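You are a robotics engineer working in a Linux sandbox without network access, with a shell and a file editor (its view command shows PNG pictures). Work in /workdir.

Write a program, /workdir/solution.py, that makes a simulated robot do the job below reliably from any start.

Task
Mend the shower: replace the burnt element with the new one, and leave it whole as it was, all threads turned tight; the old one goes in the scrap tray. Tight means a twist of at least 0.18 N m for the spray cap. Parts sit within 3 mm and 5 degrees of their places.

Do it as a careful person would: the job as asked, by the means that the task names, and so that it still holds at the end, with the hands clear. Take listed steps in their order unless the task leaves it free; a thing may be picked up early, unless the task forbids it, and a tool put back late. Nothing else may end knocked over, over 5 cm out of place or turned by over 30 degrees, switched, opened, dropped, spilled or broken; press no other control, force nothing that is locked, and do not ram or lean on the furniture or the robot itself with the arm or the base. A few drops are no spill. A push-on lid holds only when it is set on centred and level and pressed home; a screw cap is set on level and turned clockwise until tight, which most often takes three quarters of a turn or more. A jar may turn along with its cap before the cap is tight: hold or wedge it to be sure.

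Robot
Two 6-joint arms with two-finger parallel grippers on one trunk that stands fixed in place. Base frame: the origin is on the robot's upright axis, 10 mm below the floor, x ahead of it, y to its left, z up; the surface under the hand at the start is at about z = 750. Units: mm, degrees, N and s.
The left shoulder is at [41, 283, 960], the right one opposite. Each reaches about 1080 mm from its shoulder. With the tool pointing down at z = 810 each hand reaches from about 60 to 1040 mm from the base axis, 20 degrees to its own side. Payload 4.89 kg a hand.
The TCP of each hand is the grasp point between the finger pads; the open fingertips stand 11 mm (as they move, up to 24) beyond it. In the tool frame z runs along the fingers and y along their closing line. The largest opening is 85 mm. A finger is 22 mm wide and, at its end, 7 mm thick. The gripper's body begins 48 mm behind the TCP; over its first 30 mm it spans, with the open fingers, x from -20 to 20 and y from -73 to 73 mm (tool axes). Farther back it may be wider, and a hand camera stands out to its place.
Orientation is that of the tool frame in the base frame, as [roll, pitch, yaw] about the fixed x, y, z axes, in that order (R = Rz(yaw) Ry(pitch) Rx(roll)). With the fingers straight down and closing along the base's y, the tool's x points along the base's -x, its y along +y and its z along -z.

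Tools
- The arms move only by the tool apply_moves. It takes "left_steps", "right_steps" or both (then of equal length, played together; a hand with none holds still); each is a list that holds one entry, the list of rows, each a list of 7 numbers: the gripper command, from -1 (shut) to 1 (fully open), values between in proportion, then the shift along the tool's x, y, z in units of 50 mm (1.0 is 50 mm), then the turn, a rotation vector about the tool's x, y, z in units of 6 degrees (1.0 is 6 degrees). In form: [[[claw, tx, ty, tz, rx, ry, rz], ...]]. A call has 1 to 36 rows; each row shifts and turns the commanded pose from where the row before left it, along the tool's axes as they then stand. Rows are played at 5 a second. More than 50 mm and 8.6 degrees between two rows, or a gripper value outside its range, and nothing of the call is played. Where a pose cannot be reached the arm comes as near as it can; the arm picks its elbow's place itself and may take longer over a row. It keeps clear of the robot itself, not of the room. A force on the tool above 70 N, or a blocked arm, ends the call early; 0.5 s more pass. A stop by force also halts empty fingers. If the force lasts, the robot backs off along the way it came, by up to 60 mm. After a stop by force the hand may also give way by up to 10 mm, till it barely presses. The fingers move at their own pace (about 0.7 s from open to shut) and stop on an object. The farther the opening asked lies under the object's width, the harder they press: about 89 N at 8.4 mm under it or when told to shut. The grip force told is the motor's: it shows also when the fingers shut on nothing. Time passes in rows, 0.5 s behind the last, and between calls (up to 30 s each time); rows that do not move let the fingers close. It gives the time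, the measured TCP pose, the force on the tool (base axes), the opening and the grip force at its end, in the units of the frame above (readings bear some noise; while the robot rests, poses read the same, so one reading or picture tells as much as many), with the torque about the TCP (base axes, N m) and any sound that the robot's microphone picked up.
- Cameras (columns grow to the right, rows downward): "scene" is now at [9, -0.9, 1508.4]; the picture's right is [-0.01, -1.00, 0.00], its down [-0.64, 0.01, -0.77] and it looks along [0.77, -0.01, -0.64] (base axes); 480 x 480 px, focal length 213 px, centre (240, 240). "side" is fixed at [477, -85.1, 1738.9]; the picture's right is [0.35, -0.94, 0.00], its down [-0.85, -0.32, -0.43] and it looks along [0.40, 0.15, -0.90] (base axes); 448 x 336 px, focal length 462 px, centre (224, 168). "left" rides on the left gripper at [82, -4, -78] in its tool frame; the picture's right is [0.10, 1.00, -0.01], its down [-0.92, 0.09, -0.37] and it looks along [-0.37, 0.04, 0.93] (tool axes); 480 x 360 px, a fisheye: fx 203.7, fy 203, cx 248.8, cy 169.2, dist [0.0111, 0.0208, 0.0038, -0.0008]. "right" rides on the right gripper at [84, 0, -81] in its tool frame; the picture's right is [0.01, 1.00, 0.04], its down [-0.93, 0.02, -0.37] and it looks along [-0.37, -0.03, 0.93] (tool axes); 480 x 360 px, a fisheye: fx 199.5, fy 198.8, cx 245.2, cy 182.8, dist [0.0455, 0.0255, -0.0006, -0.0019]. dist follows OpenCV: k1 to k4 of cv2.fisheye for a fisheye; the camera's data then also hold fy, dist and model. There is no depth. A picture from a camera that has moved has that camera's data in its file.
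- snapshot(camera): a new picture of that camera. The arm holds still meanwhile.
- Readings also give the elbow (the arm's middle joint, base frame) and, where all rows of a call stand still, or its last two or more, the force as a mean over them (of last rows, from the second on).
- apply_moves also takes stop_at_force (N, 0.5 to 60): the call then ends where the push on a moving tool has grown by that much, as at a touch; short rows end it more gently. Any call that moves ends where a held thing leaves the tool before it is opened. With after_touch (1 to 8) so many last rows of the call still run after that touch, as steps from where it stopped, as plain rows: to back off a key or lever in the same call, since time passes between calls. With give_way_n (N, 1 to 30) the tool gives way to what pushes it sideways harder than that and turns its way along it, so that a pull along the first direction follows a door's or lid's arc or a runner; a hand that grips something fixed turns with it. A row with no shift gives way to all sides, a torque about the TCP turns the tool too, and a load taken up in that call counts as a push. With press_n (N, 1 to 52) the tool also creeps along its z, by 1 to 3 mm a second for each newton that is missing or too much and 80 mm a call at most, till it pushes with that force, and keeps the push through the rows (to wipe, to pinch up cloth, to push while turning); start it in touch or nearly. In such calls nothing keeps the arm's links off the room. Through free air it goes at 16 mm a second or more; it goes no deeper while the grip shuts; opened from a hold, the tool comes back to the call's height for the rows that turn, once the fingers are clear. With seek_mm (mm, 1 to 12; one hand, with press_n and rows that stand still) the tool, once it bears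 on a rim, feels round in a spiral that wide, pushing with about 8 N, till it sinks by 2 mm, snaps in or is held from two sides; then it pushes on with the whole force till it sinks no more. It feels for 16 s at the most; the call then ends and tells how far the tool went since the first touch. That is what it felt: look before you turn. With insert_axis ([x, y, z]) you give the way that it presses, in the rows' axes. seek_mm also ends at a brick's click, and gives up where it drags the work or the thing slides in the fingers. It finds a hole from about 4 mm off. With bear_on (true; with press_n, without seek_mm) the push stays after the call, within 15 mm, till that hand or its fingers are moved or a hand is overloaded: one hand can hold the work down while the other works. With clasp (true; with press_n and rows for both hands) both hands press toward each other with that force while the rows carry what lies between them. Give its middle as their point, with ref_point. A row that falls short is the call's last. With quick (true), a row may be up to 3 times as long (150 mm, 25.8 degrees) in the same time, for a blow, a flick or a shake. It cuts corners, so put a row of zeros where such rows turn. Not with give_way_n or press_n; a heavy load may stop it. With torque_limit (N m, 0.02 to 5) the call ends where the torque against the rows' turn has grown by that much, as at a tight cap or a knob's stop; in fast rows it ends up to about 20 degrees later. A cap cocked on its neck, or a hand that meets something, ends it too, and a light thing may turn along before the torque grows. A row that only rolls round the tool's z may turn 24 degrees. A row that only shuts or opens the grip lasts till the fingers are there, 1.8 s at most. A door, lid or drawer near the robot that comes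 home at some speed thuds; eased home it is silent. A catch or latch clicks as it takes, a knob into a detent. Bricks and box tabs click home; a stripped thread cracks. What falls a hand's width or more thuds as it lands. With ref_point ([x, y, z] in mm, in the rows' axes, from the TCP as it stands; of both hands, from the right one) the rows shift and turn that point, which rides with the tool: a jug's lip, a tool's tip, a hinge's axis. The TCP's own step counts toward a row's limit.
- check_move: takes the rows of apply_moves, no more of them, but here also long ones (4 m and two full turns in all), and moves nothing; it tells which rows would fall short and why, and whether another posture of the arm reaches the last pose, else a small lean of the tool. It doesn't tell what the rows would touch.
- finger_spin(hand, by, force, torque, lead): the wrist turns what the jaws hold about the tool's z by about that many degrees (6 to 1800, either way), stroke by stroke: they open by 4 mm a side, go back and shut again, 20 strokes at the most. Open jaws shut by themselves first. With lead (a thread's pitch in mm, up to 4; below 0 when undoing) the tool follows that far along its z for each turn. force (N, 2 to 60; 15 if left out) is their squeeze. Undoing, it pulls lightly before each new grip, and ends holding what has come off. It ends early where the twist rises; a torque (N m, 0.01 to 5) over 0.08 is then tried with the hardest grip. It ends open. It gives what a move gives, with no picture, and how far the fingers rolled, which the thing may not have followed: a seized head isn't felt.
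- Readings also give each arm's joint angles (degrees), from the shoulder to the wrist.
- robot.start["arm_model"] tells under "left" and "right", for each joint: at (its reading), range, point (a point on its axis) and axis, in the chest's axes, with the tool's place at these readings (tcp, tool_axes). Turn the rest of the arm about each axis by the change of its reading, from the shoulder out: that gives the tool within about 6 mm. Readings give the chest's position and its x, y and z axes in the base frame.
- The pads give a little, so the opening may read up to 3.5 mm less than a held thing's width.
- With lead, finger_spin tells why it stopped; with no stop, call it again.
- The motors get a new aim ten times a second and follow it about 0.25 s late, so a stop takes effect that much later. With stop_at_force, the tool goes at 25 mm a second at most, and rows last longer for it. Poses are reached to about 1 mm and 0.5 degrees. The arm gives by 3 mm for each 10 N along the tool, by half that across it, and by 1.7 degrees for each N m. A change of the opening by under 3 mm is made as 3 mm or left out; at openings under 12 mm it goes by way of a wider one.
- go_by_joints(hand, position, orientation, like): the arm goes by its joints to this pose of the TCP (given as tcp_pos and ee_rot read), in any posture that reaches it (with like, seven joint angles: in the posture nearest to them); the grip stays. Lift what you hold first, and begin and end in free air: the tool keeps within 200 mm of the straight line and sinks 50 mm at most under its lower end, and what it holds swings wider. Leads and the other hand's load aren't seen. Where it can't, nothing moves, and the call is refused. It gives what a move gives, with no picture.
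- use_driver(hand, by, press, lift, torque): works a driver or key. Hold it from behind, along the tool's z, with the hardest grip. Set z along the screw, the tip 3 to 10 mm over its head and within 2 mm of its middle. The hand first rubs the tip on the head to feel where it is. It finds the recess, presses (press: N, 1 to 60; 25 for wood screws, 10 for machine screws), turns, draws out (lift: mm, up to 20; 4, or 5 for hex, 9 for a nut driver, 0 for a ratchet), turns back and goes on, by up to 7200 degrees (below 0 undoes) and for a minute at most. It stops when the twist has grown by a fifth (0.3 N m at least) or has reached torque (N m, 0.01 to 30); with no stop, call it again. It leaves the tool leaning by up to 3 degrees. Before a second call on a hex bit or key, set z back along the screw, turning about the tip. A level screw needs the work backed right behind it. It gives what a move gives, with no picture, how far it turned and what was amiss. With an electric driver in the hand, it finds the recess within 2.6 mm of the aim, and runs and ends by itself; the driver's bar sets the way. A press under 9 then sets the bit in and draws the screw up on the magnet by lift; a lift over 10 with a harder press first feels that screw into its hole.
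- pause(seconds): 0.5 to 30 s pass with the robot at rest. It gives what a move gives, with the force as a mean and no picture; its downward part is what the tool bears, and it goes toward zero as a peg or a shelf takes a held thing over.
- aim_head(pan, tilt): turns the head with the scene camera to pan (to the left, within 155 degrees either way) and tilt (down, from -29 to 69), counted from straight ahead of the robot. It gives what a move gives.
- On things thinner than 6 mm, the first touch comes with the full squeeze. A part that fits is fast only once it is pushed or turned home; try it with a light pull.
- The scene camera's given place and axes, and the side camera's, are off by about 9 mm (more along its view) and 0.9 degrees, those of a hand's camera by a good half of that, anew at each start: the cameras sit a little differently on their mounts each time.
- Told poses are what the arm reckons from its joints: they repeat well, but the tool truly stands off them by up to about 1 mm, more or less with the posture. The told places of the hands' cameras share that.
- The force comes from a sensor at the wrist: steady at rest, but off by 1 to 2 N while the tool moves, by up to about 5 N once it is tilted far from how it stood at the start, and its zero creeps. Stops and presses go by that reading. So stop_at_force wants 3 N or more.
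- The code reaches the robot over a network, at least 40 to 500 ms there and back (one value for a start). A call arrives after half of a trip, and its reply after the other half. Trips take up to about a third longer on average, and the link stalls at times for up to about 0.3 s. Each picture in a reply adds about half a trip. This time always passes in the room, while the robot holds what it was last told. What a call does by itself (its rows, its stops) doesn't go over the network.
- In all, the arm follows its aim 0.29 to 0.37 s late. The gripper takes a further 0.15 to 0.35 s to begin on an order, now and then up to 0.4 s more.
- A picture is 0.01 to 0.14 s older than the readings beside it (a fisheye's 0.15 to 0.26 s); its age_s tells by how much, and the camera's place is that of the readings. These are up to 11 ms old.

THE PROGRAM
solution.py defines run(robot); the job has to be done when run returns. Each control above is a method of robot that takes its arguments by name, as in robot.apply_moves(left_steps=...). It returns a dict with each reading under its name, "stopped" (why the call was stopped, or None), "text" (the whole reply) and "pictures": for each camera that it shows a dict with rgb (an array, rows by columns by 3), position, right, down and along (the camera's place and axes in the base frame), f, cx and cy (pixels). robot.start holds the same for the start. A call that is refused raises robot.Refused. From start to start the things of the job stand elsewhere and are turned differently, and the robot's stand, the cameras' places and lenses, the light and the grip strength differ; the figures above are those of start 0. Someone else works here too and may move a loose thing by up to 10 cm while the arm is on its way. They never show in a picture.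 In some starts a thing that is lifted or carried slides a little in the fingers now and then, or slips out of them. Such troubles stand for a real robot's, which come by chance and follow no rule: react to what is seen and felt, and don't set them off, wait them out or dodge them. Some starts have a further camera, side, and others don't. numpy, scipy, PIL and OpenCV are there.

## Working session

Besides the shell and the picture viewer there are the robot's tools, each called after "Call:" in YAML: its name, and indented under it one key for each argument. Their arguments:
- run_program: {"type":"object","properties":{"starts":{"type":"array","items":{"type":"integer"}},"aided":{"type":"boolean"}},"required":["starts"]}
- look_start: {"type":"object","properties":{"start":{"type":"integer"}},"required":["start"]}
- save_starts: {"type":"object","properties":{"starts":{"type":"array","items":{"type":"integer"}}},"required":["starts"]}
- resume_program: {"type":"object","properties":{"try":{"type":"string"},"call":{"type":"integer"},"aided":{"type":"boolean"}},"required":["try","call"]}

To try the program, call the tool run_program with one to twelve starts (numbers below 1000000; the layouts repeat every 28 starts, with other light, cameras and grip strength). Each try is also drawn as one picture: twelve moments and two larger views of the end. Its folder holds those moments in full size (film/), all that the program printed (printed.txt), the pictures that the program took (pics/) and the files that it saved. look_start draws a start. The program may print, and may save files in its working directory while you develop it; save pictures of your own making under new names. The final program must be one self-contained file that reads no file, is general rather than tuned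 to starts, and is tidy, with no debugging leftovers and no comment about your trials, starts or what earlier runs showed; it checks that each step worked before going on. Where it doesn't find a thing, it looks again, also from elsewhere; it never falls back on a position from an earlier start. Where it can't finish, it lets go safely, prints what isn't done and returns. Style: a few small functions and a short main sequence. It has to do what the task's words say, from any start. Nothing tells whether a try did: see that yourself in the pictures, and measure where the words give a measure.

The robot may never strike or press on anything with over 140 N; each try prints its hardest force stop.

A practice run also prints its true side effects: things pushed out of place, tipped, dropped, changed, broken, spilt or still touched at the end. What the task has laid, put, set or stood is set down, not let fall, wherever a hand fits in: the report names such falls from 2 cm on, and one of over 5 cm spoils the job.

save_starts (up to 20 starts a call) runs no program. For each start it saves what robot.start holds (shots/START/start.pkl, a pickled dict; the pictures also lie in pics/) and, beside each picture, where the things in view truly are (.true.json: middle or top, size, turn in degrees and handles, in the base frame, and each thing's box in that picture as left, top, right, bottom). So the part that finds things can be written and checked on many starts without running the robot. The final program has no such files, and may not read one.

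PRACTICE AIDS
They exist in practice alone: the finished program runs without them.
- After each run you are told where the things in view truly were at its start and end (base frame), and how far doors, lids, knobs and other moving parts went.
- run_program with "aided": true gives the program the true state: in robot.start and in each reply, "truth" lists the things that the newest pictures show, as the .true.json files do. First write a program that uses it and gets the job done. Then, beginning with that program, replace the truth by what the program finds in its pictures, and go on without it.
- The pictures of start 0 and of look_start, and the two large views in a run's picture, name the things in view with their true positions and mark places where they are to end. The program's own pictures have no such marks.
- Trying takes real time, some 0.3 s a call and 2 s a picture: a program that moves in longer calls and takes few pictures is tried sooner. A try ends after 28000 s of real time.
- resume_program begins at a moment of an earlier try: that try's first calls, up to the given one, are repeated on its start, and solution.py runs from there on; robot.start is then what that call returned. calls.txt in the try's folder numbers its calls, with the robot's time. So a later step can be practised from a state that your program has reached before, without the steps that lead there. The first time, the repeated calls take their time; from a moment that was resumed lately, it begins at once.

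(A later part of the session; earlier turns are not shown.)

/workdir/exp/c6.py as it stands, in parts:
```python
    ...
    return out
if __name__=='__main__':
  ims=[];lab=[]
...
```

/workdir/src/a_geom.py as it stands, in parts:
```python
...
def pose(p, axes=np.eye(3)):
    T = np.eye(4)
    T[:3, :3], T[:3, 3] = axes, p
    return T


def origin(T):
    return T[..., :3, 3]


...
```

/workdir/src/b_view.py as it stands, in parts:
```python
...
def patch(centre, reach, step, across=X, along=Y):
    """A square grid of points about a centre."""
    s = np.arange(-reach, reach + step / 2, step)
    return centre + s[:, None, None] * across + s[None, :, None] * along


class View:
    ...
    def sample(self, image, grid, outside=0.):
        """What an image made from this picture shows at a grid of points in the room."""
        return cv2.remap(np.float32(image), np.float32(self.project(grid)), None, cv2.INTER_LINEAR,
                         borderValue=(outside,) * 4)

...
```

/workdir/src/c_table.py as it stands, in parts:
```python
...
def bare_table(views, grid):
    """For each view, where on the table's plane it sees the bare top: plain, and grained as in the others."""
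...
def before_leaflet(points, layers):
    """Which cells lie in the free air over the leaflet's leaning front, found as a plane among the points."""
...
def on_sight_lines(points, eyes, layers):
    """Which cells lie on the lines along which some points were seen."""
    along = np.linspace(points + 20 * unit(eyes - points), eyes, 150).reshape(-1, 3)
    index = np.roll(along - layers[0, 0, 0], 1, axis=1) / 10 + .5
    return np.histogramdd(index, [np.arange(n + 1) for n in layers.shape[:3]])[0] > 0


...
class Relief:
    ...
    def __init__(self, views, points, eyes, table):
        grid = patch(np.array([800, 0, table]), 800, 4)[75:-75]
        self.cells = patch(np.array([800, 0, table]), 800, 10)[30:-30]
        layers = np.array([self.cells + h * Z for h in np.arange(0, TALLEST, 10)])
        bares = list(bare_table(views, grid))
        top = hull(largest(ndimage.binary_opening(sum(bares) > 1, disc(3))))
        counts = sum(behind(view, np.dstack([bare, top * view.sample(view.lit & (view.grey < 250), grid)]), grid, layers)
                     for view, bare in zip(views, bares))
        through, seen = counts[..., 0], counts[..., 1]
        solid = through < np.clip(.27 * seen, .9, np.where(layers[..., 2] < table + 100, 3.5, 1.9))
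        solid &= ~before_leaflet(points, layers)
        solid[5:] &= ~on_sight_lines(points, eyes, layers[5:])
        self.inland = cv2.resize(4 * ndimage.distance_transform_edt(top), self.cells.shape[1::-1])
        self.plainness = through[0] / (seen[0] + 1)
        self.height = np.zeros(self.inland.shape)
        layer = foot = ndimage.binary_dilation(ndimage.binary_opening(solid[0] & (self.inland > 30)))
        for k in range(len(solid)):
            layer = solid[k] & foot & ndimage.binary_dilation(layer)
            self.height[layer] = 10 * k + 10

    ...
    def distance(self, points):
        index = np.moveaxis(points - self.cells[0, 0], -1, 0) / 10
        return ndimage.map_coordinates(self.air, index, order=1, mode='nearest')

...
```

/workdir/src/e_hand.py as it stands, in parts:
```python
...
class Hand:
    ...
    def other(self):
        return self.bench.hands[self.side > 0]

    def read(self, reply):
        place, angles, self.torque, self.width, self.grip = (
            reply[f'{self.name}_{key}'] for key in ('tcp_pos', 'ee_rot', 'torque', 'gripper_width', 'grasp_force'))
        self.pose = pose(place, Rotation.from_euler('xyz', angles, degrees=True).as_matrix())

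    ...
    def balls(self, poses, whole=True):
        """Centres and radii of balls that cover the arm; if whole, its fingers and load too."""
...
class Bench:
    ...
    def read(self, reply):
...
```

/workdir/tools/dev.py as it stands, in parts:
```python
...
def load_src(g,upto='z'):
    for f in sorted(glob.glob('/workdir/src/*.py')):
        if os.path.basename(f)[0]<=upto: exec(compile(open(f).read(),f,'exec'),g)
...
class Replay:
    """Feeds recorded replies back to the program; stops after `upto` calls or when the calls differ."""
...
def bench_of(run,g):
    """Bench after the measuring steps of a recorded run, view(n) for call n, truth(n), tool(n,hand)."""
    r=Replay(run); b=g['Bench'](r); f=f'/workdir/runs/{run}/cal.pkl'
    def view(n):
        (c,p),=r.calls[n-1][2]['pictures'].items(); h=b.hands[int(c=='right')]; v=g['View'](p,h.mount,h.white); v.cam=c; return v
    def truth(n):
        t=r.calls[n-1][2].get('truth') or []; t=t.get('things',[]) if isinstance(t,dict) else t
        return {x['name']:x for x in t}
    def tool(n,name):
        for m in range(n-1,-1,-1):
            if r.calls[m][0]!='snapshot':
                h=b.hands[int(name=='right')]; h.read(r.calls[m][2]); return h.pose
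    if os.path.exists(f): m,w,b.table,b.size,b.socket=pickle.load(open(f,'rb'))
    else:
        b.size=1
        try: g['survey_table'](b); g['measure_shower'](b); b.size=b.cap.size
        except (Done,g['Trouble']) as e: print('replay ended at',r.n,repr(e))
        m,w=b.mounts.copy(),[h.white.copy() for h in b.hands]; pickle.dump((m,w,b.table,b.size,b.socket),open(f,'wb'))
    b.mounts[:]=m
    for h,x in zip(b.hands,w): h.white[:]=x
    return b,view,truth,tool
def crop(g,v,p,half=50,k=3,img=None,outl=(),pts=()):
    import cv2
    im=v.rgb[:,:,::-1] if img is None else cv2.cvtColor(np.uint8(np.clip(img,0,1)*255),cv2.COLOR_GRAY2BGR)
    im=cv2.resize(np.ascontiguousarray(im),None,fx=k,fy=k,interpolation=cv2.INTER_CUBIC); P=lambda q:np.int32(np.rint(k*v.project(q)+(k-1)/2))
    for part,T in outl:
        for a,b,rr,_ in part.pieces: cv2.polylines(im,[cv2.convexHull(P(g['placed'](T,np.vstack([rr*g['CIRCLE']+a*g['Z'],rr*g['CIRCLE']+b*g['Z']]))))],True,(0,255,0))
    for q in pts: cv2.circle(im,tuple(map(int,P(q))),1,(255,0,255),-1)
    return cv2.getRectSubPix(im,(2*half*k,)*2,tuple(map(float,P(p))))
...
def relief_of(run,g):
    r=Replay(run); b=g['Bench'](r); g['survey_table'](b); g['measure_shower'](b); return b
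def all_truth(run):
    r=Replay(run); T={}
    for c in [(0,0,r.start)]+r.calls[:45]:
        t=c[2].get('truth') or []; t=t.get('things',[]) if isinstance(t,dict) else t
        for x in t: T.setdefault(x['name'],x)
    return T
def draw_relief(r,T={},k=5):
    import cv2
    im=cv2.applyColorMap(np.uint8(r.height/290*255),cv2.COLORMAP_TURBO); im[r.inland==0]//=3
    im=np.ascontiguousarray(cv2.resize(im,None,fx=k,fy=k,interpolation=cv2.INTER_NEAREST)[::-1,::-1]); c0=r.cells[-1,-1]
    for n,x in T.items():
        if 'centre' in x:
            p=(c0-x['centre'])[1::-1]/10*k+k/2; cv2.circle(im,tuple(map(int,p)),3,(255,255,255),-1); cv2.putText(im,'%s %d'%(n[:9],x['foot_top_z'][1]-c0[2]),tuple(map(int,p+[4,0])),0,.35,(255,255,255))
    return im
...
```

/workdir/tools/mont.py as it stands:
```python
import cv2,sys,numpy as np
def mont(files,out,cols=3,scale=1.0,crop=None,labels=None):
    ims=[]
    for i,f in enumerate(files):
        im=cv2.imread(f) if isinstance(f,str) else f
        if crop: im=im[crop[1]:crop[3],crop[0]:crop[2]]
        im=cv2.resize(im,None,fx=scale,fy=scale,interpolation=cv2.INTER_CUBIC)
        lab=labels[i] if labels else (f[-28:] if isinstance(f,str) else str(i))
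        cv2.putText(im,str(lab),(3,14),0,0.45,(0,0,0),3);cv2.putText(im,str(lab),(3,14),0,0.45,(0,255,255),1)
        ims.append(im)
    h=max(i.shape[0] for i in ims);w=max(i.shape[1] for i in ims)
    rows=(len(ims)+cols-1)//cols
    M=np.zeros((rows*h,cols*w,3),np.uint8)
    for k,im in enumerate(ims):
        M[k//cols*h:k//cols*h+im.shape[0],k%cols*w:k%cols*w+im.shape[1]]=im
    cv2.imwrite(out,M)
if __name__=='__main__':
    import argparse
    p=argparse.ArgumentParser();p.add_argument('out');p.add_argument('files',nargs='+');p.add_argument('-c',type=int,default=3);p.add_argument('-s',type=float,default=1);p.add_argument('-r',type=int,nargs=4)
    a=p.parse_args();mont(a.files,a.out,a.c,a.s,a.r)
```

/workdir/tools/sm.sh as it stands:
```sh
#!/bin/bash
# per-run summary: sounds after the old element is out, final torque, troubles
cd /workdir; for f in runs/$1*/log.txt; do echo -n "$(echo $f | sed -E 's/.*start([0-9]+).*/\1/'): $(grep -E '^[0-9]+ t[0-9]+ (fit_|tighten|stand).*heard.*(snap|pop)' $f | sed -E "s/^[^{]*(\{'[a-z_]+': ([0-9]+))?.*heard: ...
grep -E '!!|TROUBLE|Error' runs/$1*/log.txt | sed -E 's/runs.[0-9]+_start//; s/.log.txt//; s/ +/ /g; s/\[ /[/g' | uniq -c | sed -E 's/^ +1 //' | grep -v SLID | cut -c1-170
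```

Call:
run_program:
  starts: [54,73,74,75,76,77,78,79,80,81,82,83]
  aided: true

```text
start 54: the program ran to its end; ended at 864 s after 343 calls; force stops 0; side effects: none; picture: runs/033_start54/film.png
truly, at the start (base frame, mm): new element middle [791.0, -49.0, 756.0], turned 19.0 degrees; spray cap middle [839.0, 151.0, 843.0], turned 13.0 degrees; scrap top [758.0, 397.0, 748.0], turned -68.0 degrees; hand soap bottle middle [485.0, 490.0, 872.0], turned 142.0 degrees; tallow tub middle [848.0, -251.0, 840.0], turned -106.0 degrees; scrap tray middle [758.0, 397.0, 758.0], turned -68.0 degrees; citric acid beaker middle [569.0, 628.0, 789.0], turned -85.0 degrees
truly, at the end (base frame, mm): new element middle [839.0, 151.0, 831.0], turned -80.0 degrees; spray cap middle [839.0, 151.0, 842.0], turned 87.0 degrees; burnt element middle [766.0, 389.0, 760.0], turned 174.0 degrees; scrap top [758.0, 397.0, 748.0], turned -68.0 degrees; hand soap bottle middle [485.0, 490.0, 872.0], turned 142.0 degrees; citric acid beaker middle [569.0, 628.0, 789.0], turned -85.0 degrees
Trying to put the heating cup back: the heating cup slipped out of the fingers.
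The shower is mended.
calls 343 real 655 s cpu 34 s

start 73: the program ran to its end; ended at 483 s after 184 calls; force stops 0; side effects: none; picture: runs/033_start73/film.png
truly, at the start (base frame, mm): new element middle [833.0, -521.0, 755.0], turned 106.0 degrees; spray cap middle [824.0, -269.0, 853.0], turned -29.0 degrees; scrap top [861.0, 8.0, 746.0], turned -88.0 degrees; hand torch middle [668.0, -354.0, 825.0], turned 10.0 degrees; wooden block middle [721.0, -483.0, 752.0], turned -124.0 degrees; citric acid beaker middle [651.0, -163.0, 787.0], turned 46.0 degrees
truly, at the end (base frame, mm): heating cup middle [660.0, -651.0, 771.0], turned -105.0 degrees; new element middle [833.0, -521.0, 755.0], turned 106.0 degrees; spray cap middle [541.0, -561.0, 775.0], turned -148.0 degrees; burnt element middle [652.0, -790.0, 755.0], turned 88.0 degrees; scrap top [861.0, 8.0, 746.0], turned -88.0 degrees; hand torch middle [668.0, -354.0, 825.0], turned 10.0 degrees
Trying to pull the burnt element out and lay it in the scrap tray: the burnt element did not come to rest where it should.
Trying to pull the burnt element out and lay it in the scrap tray: the burnt element did not come to rest where it should.
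Trying to pull the burnt element out and lay it in the scrap tray: the burnt element did not come to rest where it should.
Trying to pull the burnt element out and lay it in the scrap tray: the burnt element did not come to rest where it should.
Trying to pull the burnt element out and lay it in the scrap tray: the burnt element did not come to rest where it should.
Trying to pull the burnt element out and lay it in the scrap tray: the burnt element did not come to rest where it should.
Trying to pull the burnt element out and lay it in the scrap tray: the burnt element did not come to rest where it should.
Trying to pull the burnt element out and lay it in the scrap tray: the burnt element did not come to rest where it should.
Not done: pull the burnt element out and lay it in the scrap tray, find the socket's holes, plug the new element in, put the heating cup back, screw the spray cap on, turn the spray cap tight
calls 184 real 417 s cpu 27 s

start 74: the program ran to its end; ended at 760 s after 298 calls; force stops 0; side effects: none; picture: runs/033_start74/film.png
truly, at the start (base frame, mm): new element middle [749.0, 64.0, 755.0], turned 157.0 degrees; spray cap middle [830.0, 129.0, 843.0], turned 83.0 degrees; scrap top [748.0, 408.0, 747.0], turned -75.0 degrees; wooden block middle [842.0, -125.0, 752.0], turned -73.0 degrees
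truly, at the end (base frame, mm): new element middle [830.0, 129.0, 831.0], turned -73.0 degrees; spray cap middle [830.0, 129.0, 842.0], turned -12.0 degrees; burnt element middle [742.0, 412.0, 759.0], turned -85.0 degrees; scrap top [748.0, 408.0, 747.0], turned -75.0 degrees
The shower is mended.
calls 298 real 553 s cpu 32 s

start 75: the program ran to its end; ended at 681 s after 300 calls; force stops 0; side effects: none; picture: runs/033_start75/film.png
truly, at the start (base frame, mm): new element middle [732.0, -276.0, 746.0], turned -90.0 degrees; spray cap middle [841.0, -122.0, 832.0], turned 56.0 degrees; scrap top [870.0, 168.0, 738.0], turned -84.0 degrees; hand soap bottle middle [662.0, 96.0, 861.0], turned 25.0 degrees; scrap tray middle [870.0, 168.0, 750.0], turned -84.0 degrees; spray bottle middle [813.0, -569.0, 869.0], turned 36.0 degrees; wooden block middle [840.0, -378.0, 757.0], turned -88.0 degrees
truly, at the end (base frame, mm): heating cup middle [840.0, -123.0, 827.0], turned -97.0 degrees; new element middle [841.0, -122.0, 820.0], turned -97.0 degrees; spray cap middle [841.0, -122.0, 831.0], turned -16.0 degrees; burnt element middle [874.0, 160.0, 750.0], turned 172.0 degrees; scrap top [870.0, 168.0, 738.0], turned -84.0 degrees
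The shower is mended.
calls 300 real 539 s cpu 30 s

start 76: the program ran to its end; ended at 1274 s after 489 calls; force stops 0; side effects: none; picture: runs/033_start76/film.png
truly, at the start (base frame, mm): new element middle [962.0, -316.0, 761.0], turned 13.0 degrees; spray cap middle [883.0, -93.0, 856.0], turned 18.0 degrees; scrap top [893.0, 170.0, 752.0], turned -106.0 degrees; dish soap bottle middle [689.0, 205.0, 845.0], turned -119.0 degrees; cotton pad pack middle [725.0, -59.0, 840.0], turned 84.0 degrees
truly, at the end (base frame, mm): heating cup middle [883.0, -92.0, 851.0], turned 21.0 degrees; new element middle [883.0, -93.0, 843.0], turned -97.0 degrees; spray cap middle [883.0, -93.0, 855.0], turned -39.0 degrees; burnt element middle [896.0, 180.0, 765.0], turned 89.0 degrees; scrap top [893.0, 170.0, 752.0], turned -106.0 degrees; dish soap bottle middle [689.0, 205.0, 845.0], turned -119.0 degrees
Trying to plug the new element in: the new element is no longer where it was.
Trying to plug the new element in: the new element slipped out of the fingers.
Trying to put the heating cup back: the heating cup slipped out of the fingers.
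The shower is mended.
calls 489 real 934 s cpu 49 s

start 77: the program ran to its end; ended at 803 s after 331 calls; force stops 0; side effects: none; picture: runs/033_start77/film.png
truly, at the start (base frame, mm): new element middle [881.0, -395.0, 744.0], turned 31.0 degrees; spray cap middle [885.0, -190.0, 831.0], turned -99.0 degrees; scrap top [936.0, 72.0, 736.0], turned -114.0 degrees; hand soap bottle middle [698.0, -155.0, 859.0], turned 21.0 degrees; citric acid beaker middle [711.0, 83.0, 777.0], turned -59.0 degrees; wooden block middle [858.0, -465.0, 741.0], turned -124.0 degrees
truly, at the end (base frame, mm): heating cup middle [884.0, -191.0, 827.0], turned -100.0 degrees; new element middle [885.0, -190.0, 820.0], turned 79.0 degrees; spray cap middle [885.0, -190.0, 831.0], turned -28.0 degrees; burnt element middle [959.0, 119.0, 748.0], turned -122.0 degrees; scrap top [936.0, 72.0, 736.0], turned -114.0 degrees; hand soap bottle middle [698.0, -155.0, 859.0], turned 21.0 degrees
Trying to screw the spray cap on: the spray cap is no longer where it was.
The shower is mended.
calls 331 real 604 s cpu 36 s

start 78: the program ran to its end; ended at 932 s after 385 calls; force stops 0; side effects: none; picture: runs/033_start78/film.png
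truly, at the start (base frame, mm): new element middle [733.0, -203.0, 757.0], turned 164.0 degrees; spray cap middle [832.0, -25.0, 853.0], turned -91.0 degrees; scrap top [850.0, 220.0, 747.0], turned -78.0 degrees; hand torch middle [656.0, 203.0, 827.0], turned -71.0 degrees; cotton pad pack middle [694.0, 20.0, 836.0], turned 81.0 degrees; wooden block middle [809.0, -258.0, 754.0], turned -97.0 degrees
truly, at the end (base frame, mm): heating cup middle [831.0, -25.0, 849.0], turned -93.0 degrees; new element middle [832.0, -25.0, 841.0], turned 91.0 degrees; spray cap middle [832.0, -25.0, 853.0], turned -12.0 degrees; burnt element middle [849.0, 219.0, 761.0], turned 157.0 degrees; scrap top [850.0, 220.0, 747.0], turned -78.0 degrees; hand torch middle [656.0, 203.0, 827.0], turned -71.0 degrees
The shower is mended.
calls 385 real 723 s cpu 34 s

start 79: the program ran to its end; ended at 853 s after 327 calls; force stops 0; side effects: none; picture: runs/033_start79/film.png
truly, at the start (base frame, mm): new element middle [779.0, -386.0, 760.0], turned 99.0 degrees; spray cap middle [844.0, -55.0, 860.0], turned 92.0 degrees; scrap top [858.0, 225.0, 751.0], turned -102.0 degrees; glued pipe middle [650.0, 257.0, 802.0], turned -130.0 degrees; hand soap bottle middle [729.0, -269.0, 875.0], turned -160.0 degrees
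truly, at the end (base frame, mm): heating cup middle [843.0, -54.0, 855.0], turned -98.0 degrees; new element middle [843.0, -54.0, 846.0], turned 86.0 degrees; spray cap middle [844.0, -55.0, 859.0], turned 116.0 degrees; burnt element middle [859.0, 219.0, 765.0], turned 113.0 degrees; scrap top [858.0, 225.0, 751.0], turned -102.0 degrees; glued pipe middle [650.0, 257.0, 802.0], turned -130.0 degrees; hand soap bottle middle [729.0, -269.0, 875.0], turned -160.0 degrees
Trying to screw the spray cap on: the spray cap is no longer where it was.
Trying to screw the spray cap on: there is no room to take the spray cap.
The shower is mended.
calls 327 real 633 s cpu 38 s

start 80: the program ran to its end; ended at 851 s after 327 calls; force stops 0; side effects: none; picture: runs/033_start80/film.png
truly, at the start (base frame, mm): new element middle [786.0, -442.0, 762.0], turned -173.0 degrees; spray cap middle [885.0, -263.0, 858.0], turned -103.0 degrees; scrap top [937.0, 15.0, 752.0], turned -115.0 degrees; wooden block middle [883.0, -543.0, 759.0], turned -143.0 degrees
truly, at the end (base frame, mm): heating cup middle [884.0, -264.0, 854.0], turned -105.0 degrees; new element middle [885.0, -263.0, 846.0], turned 77.0 degrees; spray cap middle [885.0, -263.0, 858.0], turned 48.0 degrees; burnt element middle [945.0, 17.0, 766.0], turned 69.0 degrees; scrap top [939.0, 14.0, 753.0], turned -115.0 degrees
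The shower is mended.
calls 327 real 686 s cpu 34 s

start 81: the program ran to its end; ended at 420 s after 161 calls; force stops 0; side effects: none; picture: runs/033_start81/film.png
truly, at the start (base frame, mm): new element middle [767.0, -351.0, 743.0], turned -102.0 degrees; spray cap middle [838.0, -166.0, 839.0], turned -96.0 degrees; scrap top [852.0, 94.0, 734.0], turned -87.0 degrees; hair cream tub middle [619.0, -536.0, 806.0], turned -57.0 degrees; scrap tray middle [852.0, 94.0, 745.0], turned -87.0 degrees
truly, at the end (base frame, mm): heating cup middle [652.0, -154.0, 750.0], turned -154.0 degrees; new element middle [629.0, 43.0, 743.0], turned 113.0 degrees; spray cap middle [600.0, -260.0, 763.0], turned 23.0 degrees; burnt element middle [850.0, 84.0, 747.0], turned 93.0 degrees; scrap top [852.0, 94.0, 734.0], turned -87.0 degrees; hair cream tub middle [619.0, -536.0, 806.0], turned -57.0 degrees
Trying to lift the heating cup off: the heating cup slipped out of the fingers.
Trying to plug the new element in: the left arm has no clear way.
Trying to plug the new element in: the left arm has no clear way.
Trying to plug the new element in: the left arm has no clear way.
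Trying to plug the new element in: the left arm has no clear way.
Trying to plug the new element in: the left arm has no clear way.
Trying to plug the new element in: the left arm has no clear way.
Trying to plug the new element in: the left arm has no clear way.
Trying to plug the new element in: the left arm has no clear way.
Not done: plug the new element in, put the heating cup back, screw the spray cap on, turn the spray cap tight
calls 161 real 347 s cpu 30 s

start 82: the program ran to its end; ended at 691 s after 292 calls; force stops 0; side effects: none; picture: runs/033_start82/film.png
truly, at the start (base frame, mm): new element middle [788.0, -50.0, 756.0], turned 19.0 degrees; spray cap middle [839.0, 151.0, 843.0], turned 13.0 degrees; scrap top [758.0, 397.0, 748.0], turned -68.0 degrees; tallow tub middle [849.0, -253.0, 840.0], turned -106.0 degrees; dish soap bottle middle [647.0, 88.0, 842.0], turned -166.0 degrees; scrap tray middle [758.0, 397.0, 758.0], turned -68.0 degrees; hair cream tub middle [720.0, 659.0, 820.0], turned -94.0 degrees; wooden block middle [973.0, -107.0, 754.0], turned -95.0 degrees
truly, at the end (base frame, mm): new element middle [839.0, 151.0, 831.0], turned -78.0 degrees; spray cap middle [839.0, 151.0, 842.0], turned 86.0 degrees; burnt element middle [760.0, 391.0, 760.0], turned 112.0 degrees; scrap top [758.0, 397.0, 748.0], turned -68.0 degrees
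The shower is mended.
calls 292 real 582 s cpu 31 s

start 83: the program ran to its end; ended at 875 s after 324 calls; force stops 0; side effects: none; picture: runs/033_start83/film.png
truly, at the start (base frame, mm): new element middle [816.0, -355.0, 742.0], turned 102.0 degrees; spray cap middle [826.0, -103.0, 829.0], turned 147.0 degrees; scrap top [862.0, 184.0, 735.0], turned -76.0 degrees; hair cream tub middle [632.0, -472.0, 806.0], turned -81.0 degrees; scrap tray middle [862.0, 184.0, 746.0], turned -76.0 degrees
truly, at the end (base frame, mm): heating cup middle [826.0, -104.0, 824.0], turned -94.0 degrees; new element middle [826.0, -103.0, 816.0], turned 84.0 degrees; spray cap middle [826.0, -103.0, 827.0], turned 1.0 degrees; burnt element middle [859.0, 179.0, 747.0], turned 93.0 degrees; scrap top [862.0, 184.0, 735.0], turned -76.0 degrees; hair cream tub middle [632.0, -472.0, 806.0], turned -81.0 degrees
The shower is mended.
calls 324 real 638 s cpu 33 s
```

```bash
cd /workdir; tools/sm.sh 033 | head -1; f() { sed -E 's/ +/ /g; s/\[ /[/g; s/ t[0-9]+//; s/STOP.*asked[^[]*/stop /; s/\{.*\}//; s/Tz [-0-9.]+//; s/scrap_burnt.//; s/fit_element.//' | cut -c1-170; }; n=$(grep -n -m1 TROUBLE runs/033_start73/log.txt | cut -d: -f1); sed -n "$((n-7)),$((n))p" runs/033_start73/log.txt | f; echo; n=$(grep -n -m1 'TROUBLE.*clear' runs/033_start81/log.txt | cut -d: -f1); sed -n "$((n-14)),$((n+1))p" runs/033_start81/log.txt | grep -v '> fit' | f
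```

```text
54: snap@8, seek3 Tz0.51; 73:  seek0 Tz; 74: snap@20, seek3 Tz0.56; 75: snap@8, seek3 Tz0.52; 76: snap@55, seek4 Tz0.41; 77: snap@20, seek3 Tz0.62; 78: snap@38, seek3 Tz0.49; 79: snap@4, seek3 Tz0.47; 80: snap@20, seek3 Tz0.79; 81:  seek0 Tz; 82: snap@20, seek3 Tz0.74; 83: snap@55, seek3 Tz0.53; 
108 set_down/bring/travel R 21 [843.4 -25.3 897.5] [-156.6 24. -112.3] F [1.4 0.9 -1.1]  w 24.5 g 22.7 
109 set_down/bring/travel R 20 [829.8 3. 843.3] [179.6 -55. 0.3] F [0.8 1.3 -1.4]  w 24.5 g 23.1 
110 set_down/bring/travel R 3 [829.9 4.1 842. ] [179.6 -55. 0.3] F [1.1 1.7 -1.2]  w 24.5 g 21.9 
111 set_down/lower/feel R 11  [832.3 8.7 852.1] [-178.8 -56.4 -0.4] F [1.3 1.5 -1.9]  w 24.5 g 22.3 STOP row 8 (right hand): the arm was blocked (forearm on something out
112 set_down/lower/feel R 31  [834. 9.9 858.9] [-178.1 -57.5 -1. ] F [1.1 1.7 -2.1]  w 24.5 g 22.4 STOP row 23 (right hand): the arm was blocked (forearm on something out
113 set_down/move R 4 [833.7 9.9 898.6] [-178.1 -57.5 -1. ] F [0.9 1.8 -1.8]  w 24.5 g 22.3 
114 set_down/move R 3 [833.7 9.9 898.5] [-178.1 -57.5 -1. ] F [0.7 1.6 -1.9]  w 24.5 g 22.1 
TROUBLE set_down the burnt element did not come to rest where it should

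138 fetch/take_up/pick/move L 3 [734.3 -333.2 790.8] [165.2 -33. -4.1] F [-2.1 0.1 -0.7]  w 38.1 g 0.1 
139 fetch/take_up/pick/move L 3 [733.1 -333.3 792.2] [164.5 -33.1 -4.3] F [-1.6 0.5 -0.9]  w 38.1 g 0.0 
140 fetch/take_up/pick SNAP left new eleme [767, -351, 743] y-102; spray cap [600, -260, 763] y23 t0
141 fetch/take_up/pick/move L 3 [734.7 -333.9 791. ] [165.1 -33. -4.1] F [-1.5 0.3 -0.8]  w 38.1 g 0.0 
142 fetch/take_up/pick/move L 3 [734.6 -334. 791. ] [165.2 -33.6 -3.6] F [-1.4 0.5 -0.7]  w 38.1 g 0.0 
143 fetch/take_up/pick/take/feel L 10  [751.5 -344.2 764.7] [165.2 -33. -3.6] F [-2.7 -0.7 0.7]  w 37.7 g 0.0 
144 fetch/take_up/pick/take/move L 3 [750.8 -343.4 765.2] [165.1 -33.1 -3.6] F [-0.8 -2.3 -0.3]  w 37.7 g 0.1 
145 fetch/take_up/pick/take/move L 3 [750.9 -343.4 766.8] [165.2 -33. -3.6] F [-1.9 0.3 -0.6]  w 38.1 g 0.0 
146 fetch/take_up/pick/take/grasp/jaws L 3 [750.9 -343.4 767.6] [165.1 -33.1 -3.5] F [-1.4 0.2 2.5]  w 22.9 g 25.7 
147 fetch/take_up/pick/draw_back/move L 4 [725.6 -328.8 806.9] [165.2 -33. -3.6] F [-1.8 0.6 -1. ]  w 22.9 g 25.8 
148 fetch/take_up/pick/draw_back/move L 3 [724.9 -329. 808.2] [165.2 -33. -3.6] F [-1.6 0.2 -0.9]  w 22.9 g 26.0 
 > meeting_place [590. 60. 821.5]
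TROUBLE fetch/hand_over/bring/travel the left arm has no clear way
 > meeting_place [590. 60. 821.5]
```

```bash
cd /workdir && cat > /tmp/a.py <<'E'
import sys; sys.path.insert(0,'tools')
from dev import *
import cv2
g={}; load_src(g); globals().update({k:v for k,v in g.items() if k[0]!='_'})
ims=[]
for run,n,k in (('033_start73',111,1),('033_start81',148,0)):
    b=relief_of(run,g); ims.append(draw_relief(b.relief,all_truth(run),4)); r=Replay(run).calls[n-1][2]; b.read(r); h=b.hands[k]
    print(r['stopped'],r[h.name+'_joint angles'],r[h.name+'_elbow'],origin(h.other.pose))
    c,rad=h.balls(h.pose[None],False); print(np.c_[c[0],b.relief.distance(c)[0]-rad][[8,11,13,14,15,16]].round())
    for p in c[0]: cv2.circle(ims[-1],tuple(map(int,(b.relief.cells[-1,-1]-p)[1::-1]/10*4+2)),2,(255,0,255),-1)
cv2.imwrite('v/a.png',np.hstack(ims))
E
python3 /tmp/a.py; ls runs/033_start73/film
```

```text
stopped in row 8 (right hand): the arm was blocked (forearm on something outside); the commanded pose is now the measured one [25.8, 58.5, 0.0, 76.5, 188.7, 110.4, -164.9] [382.8, -256.1, 1182.1] [ 480.4  399.9 1125. ]
[[ 386. -262. 1182.  258.]
 [ 511. -202. 1044.  127.]
 [ 594. -161.  951.  104.]
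 [ 636. -141.  905.  105.]
 [ 578.  -21.  905.  106.]
 [ 631.    5.  986.  186.]]
None [42.6, 73.6, 0.0, 36.2, 145.0, 97.6, -147.9] [356.0, 138.9, 1080.1] [ 480.7 -400.4 1125. ]
[[ 360.  144. 1080.  291.]
 [ 496.   19. 1013.  224.]
 [ 587.  -64.  969.  180.]
 [ 632. -105.  947.  153.]
 [ 541. -204.  947.  158.]
 [ 602. -259. 1004.  143.]]
00_0s.png
01_25s.png
02_47s.png
03_74s.png
04_91s.png
05_135s.png
06_169s.png
07_220s.png
08_262s.png
09_332s.png
10_394s.png
11_483s.png
```

View /workdir/v/a.png

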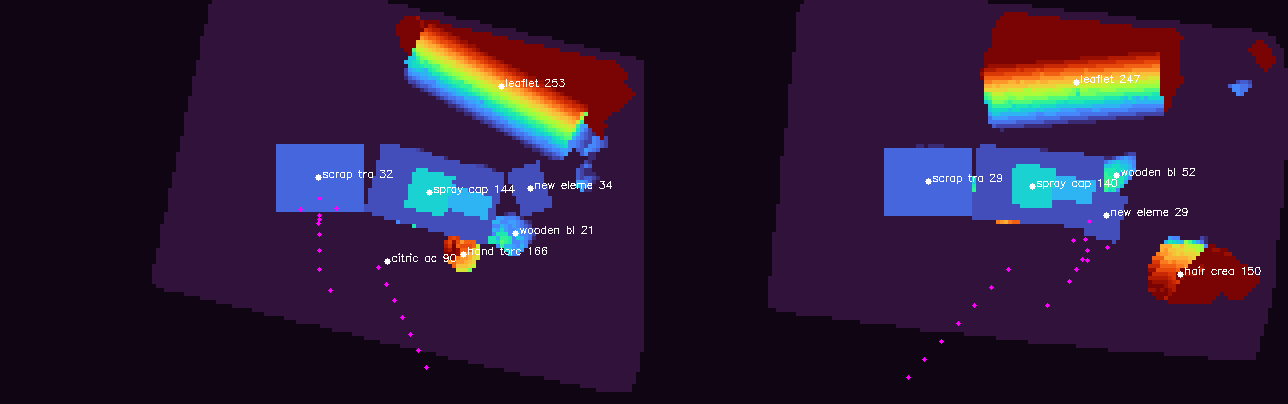

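```bash
cd /workdir && cat > /tmp/a.py <<'E'
import sys; sys.path.insert(0,'tools')
from dev import *
import cv2
g={}; load_src(g); globals().update({k:v for k,v in g.items() if k[0]!='_'})
run='033_start73'; b=relief_of(run,g); t=all_truth(run)['citric acid beaker']; print(t); c=np.array(t['centre'])
grid = patch(np.array([800, 0, b.table]), 800, 4)[75:-75]; bares=list(bare_table(b.views,grid))
i,j=np.int32((c-grid[0,0])[:2]/4)
V=sorted(range(len(b.views)),key=lambda k:norm(b.views[k].place-c))[:7]
cv2.imwrite('v/a.png',np.vstack([np.hstack([crop(g,b.views[k],c,40,2) for k in V]),np.hstack([cv2.resize(np.uint8(b.views[k].sample(b.views[k].rgb,grid)[...,::-1]*(1-.4*bares[k][...,None]*[1,0,1]))[i-30:i+30,j-30:j+30],(160,160)) for k in V])]))
i,j=np.int32((c-b.relief.cells[0,0])[:2]/10+.5); print(b.relief.plainness[i-3:i+4,j-3:j+4])
E
python3 /tmp/a.py
```

```text
{'name': 'citric acid beaker', 'centre': [651.0, -163.0, 787.0], 'size': [68.0, 66.0, 90.0], 'yaw': 46.0, 'tilt': 0, 'foot_top_z': [741.0, 832.0]}
[[0.67 0.58 0.54 0.33 0.46 0.58 0.5 ]
 [0.52 0.25 0.27 0.42 0.27 0.25 0.35]
 [0.29 0.25 0.42 0.42 0.29 0.08 0.21]
 [0.25 0.17 0.33 0.42 0.4  0.04 0.06]
 [0.33 0.17 0.21 0.25 0.12 0.08 0.25]
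 [0.37 0.16 0.08 0.08 0.08 0.17 0.4 ]
 [0.46 0.46 0.27 0.15 0.29 0.33 0.54]]
```

View /workdir/v/a.png

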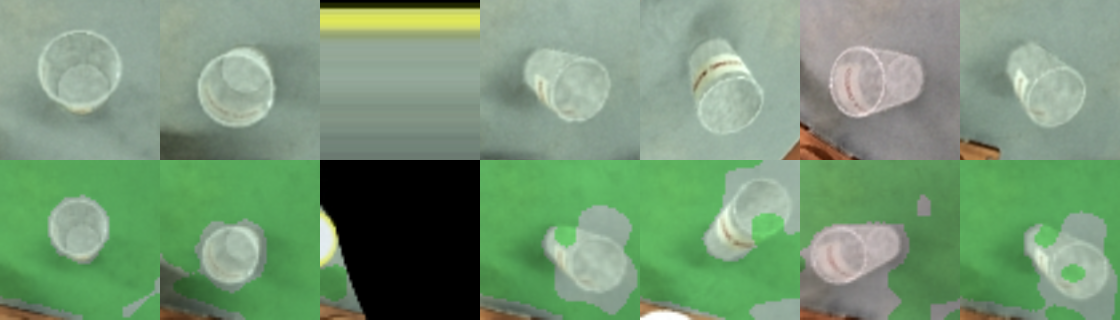

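```bash
cd /workdir && mkdir -p rcache && cat > exp/mk_rcache.py <<'E'
# caches through/seen counts of the relief for each recorded run: rcache/RUN.pkl
import sys; sys.path.insert(0,'tools')
from dev import *
from multiprocessing import Pool
g={}
for f in sorted(glob.glob('src/*.py')):
    exec(open(f).read().replace("        self.plainness = ","        self.dbg=dict(through=np.float16(through),seen=np.float16(seen),solid=solid,leaf=before_leaflet(points, layers),sight=on_sight_lines(points, eyes, layers),points=points)\n        self.plainness = "),g)
g['cv2'].setNumThreads(1)
def job(run):
    if os.path.exists(f'rcache/{run}.pkl'): return
    try:
        b=g['Bench'](Replay(run)); g['survey_table'](b); d=b.relief.__dict__; del d['air']; d['truth']=all_truth(run); pickle.dump(d,open(f'rcache/{run}.pkl','wb'))
    except BaseException as e: print(run,repr(e))
runs={}
for f in sorted(glob.glob('runs/0[2-9]*/calls.pkl')): runs[f.split('start')[1]]=f.split('/')[1]
Pool(2).map(job,list(runs.values()),1)
E
OMP_NUM_THREADS=1 timeout 570 python3 exp/mk_rcache.py; ls rcache | wc -l
```

```text
64
```

```bash
cd /workdir && cat > exp/t_relief.py <<'E'
import sys; sys.path.insert(0,'tools')
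from dev import *
from scipy import ndimage as nd
import cv2
R={f[7:-4]:pickle.load(open(f,'rb')) for f in sorted(glob.glob('rcache/*.pkl'))}
def ij(d,c): return np.int32((np.array(c)-d['cells'][0,0])[:2]/10+.5)
if __name__=='__main__':
    o=[];ims=[]
    for run,d in R.items():
        for n,t in d['truth'].items():
            if 'centre' not in t or any(w in n for w in('element','spray cap','cup','tray')): continue
            i,j=ij(d,t['centre']); h=t['foot_top_z'][1]-d['cells'][0,0,2]
            if i>=len(d['height']) or j>=161: continue
            H=nd.grey_opening(d['height'],2)[i-2:i+3,j-2:j+3].max(); P=cv2.GaussianBlur(np.float32(d['plainness']),(0,0),1.5)
            if 'beaker' in n or H<h-15: o.append((n[:6],run[9:],int(H),int(h),round(float(P[i,j]),2)))
            if 'beaker' in n and H<90: ims.append(cv2.circle(cv2.applyColorMap(np.uint8(np.clip(d['plainness'],0,1)*255),cv2.COLORMAP_TURBO),(int(j),int(i)),7,(255,255,255))[::-1,::-1])
    print(str(sorted(o)).replace("'","").replace('citric, ','').replace('), (','; ').replace(',',''))
    ims=(ims*6)[:6]; cv2.imwrite('v/a.png',cv2.resize(np.vstack([np.hstack(ims[:3]),np.hstack(ims[3:])]),None,fx=2.5,fy=2.5))
E
python3 exp/t_relief.py
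```

```text
[(28 130 89 0.1; 33 130 90 0.1; 47 150 89 0.2; 50 180 90 0.2; 54 0 89 0.46; 56 120 86 0.18; 70 120 90 0.15; 73 0 90 0.28; 76 220 90 0.14; 77 0 89 0.58; leafle 0 220 263 0.0; leafle 14 260 278 0.0; leafle 21 240 263 0.0; leafle 25 220 248 0.0; leafle 27 240 270 0.0; leafle 28 220 261 0.0; leafle 29 240 273 0.0; leafle 3 230 256 0.0; leafle 30 240 285 0.0; leafle 31 230 259 0.0; leafle 32 240 283 0.0; leafle 33 240 280 0.0; leafle 34 230 249 0.0; leafle 36 220 248 0.0; leafle 37 220 247 0.0; leafle 38 230 259 0.0; leafle 39 230 256 0.0; leafle 40 240 266 0.0; leafle 41 240 274 0.0; leafle 42 260 277 0.0; leafle 43 230 259 0.0; leafle 44 250 278 0.0; leafle 45 230 253 0.0; leafle 46 260 284 0.0; leafle 47 240 274 0.0; leafle 48 210 255 0.0; leafle 49 230 262 0.0; leafle 50 230 253 0.0; leafle 51 250 286 0.0; leafle 52 250 284 0.0; leafle 53 220 247 0.0; leafle 54 240 283 0.0; leafle 55 250 272 0.0; leafle 56 220 258 0.0; leafle 57 250 274 0.0; leafle 58 240 285 0.0; leafle 59 230 255 0.0; leafle 6 230 250 0.0; leafle 60 250 284 0.0; leafle 61 240 279 0.0; leafle 62 230 249 0.0; leafle 63 220 246 0.0; leafle 64 220 247 0.0; leafle 65 220 243 0.0; leafle 66 230 259 0.0; leafle 67 230 257 0.0; leafle 68 240 267 0.0; leafle 69 240 273 0.0; leafle 70 250 278 0.0; leafle 71 230 259 0.0; leafle 72 240 279 0.0; leafle 73 230 253 0.0; leafle 74 260 283 0.0; leafle 75 250 274 0.0; leafle 76 210 253 0.0; leafle 77 230 261 0.0; leafle 78 230 254 0.0; leafle 79 250 288 0.0; leafle 8 220 248 0.0; leafle 80 250 283 0.0; leafle 81 220 247 0.0; leafle 82 240 284 0.0; leafle 83 240 270 0.0)]
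```

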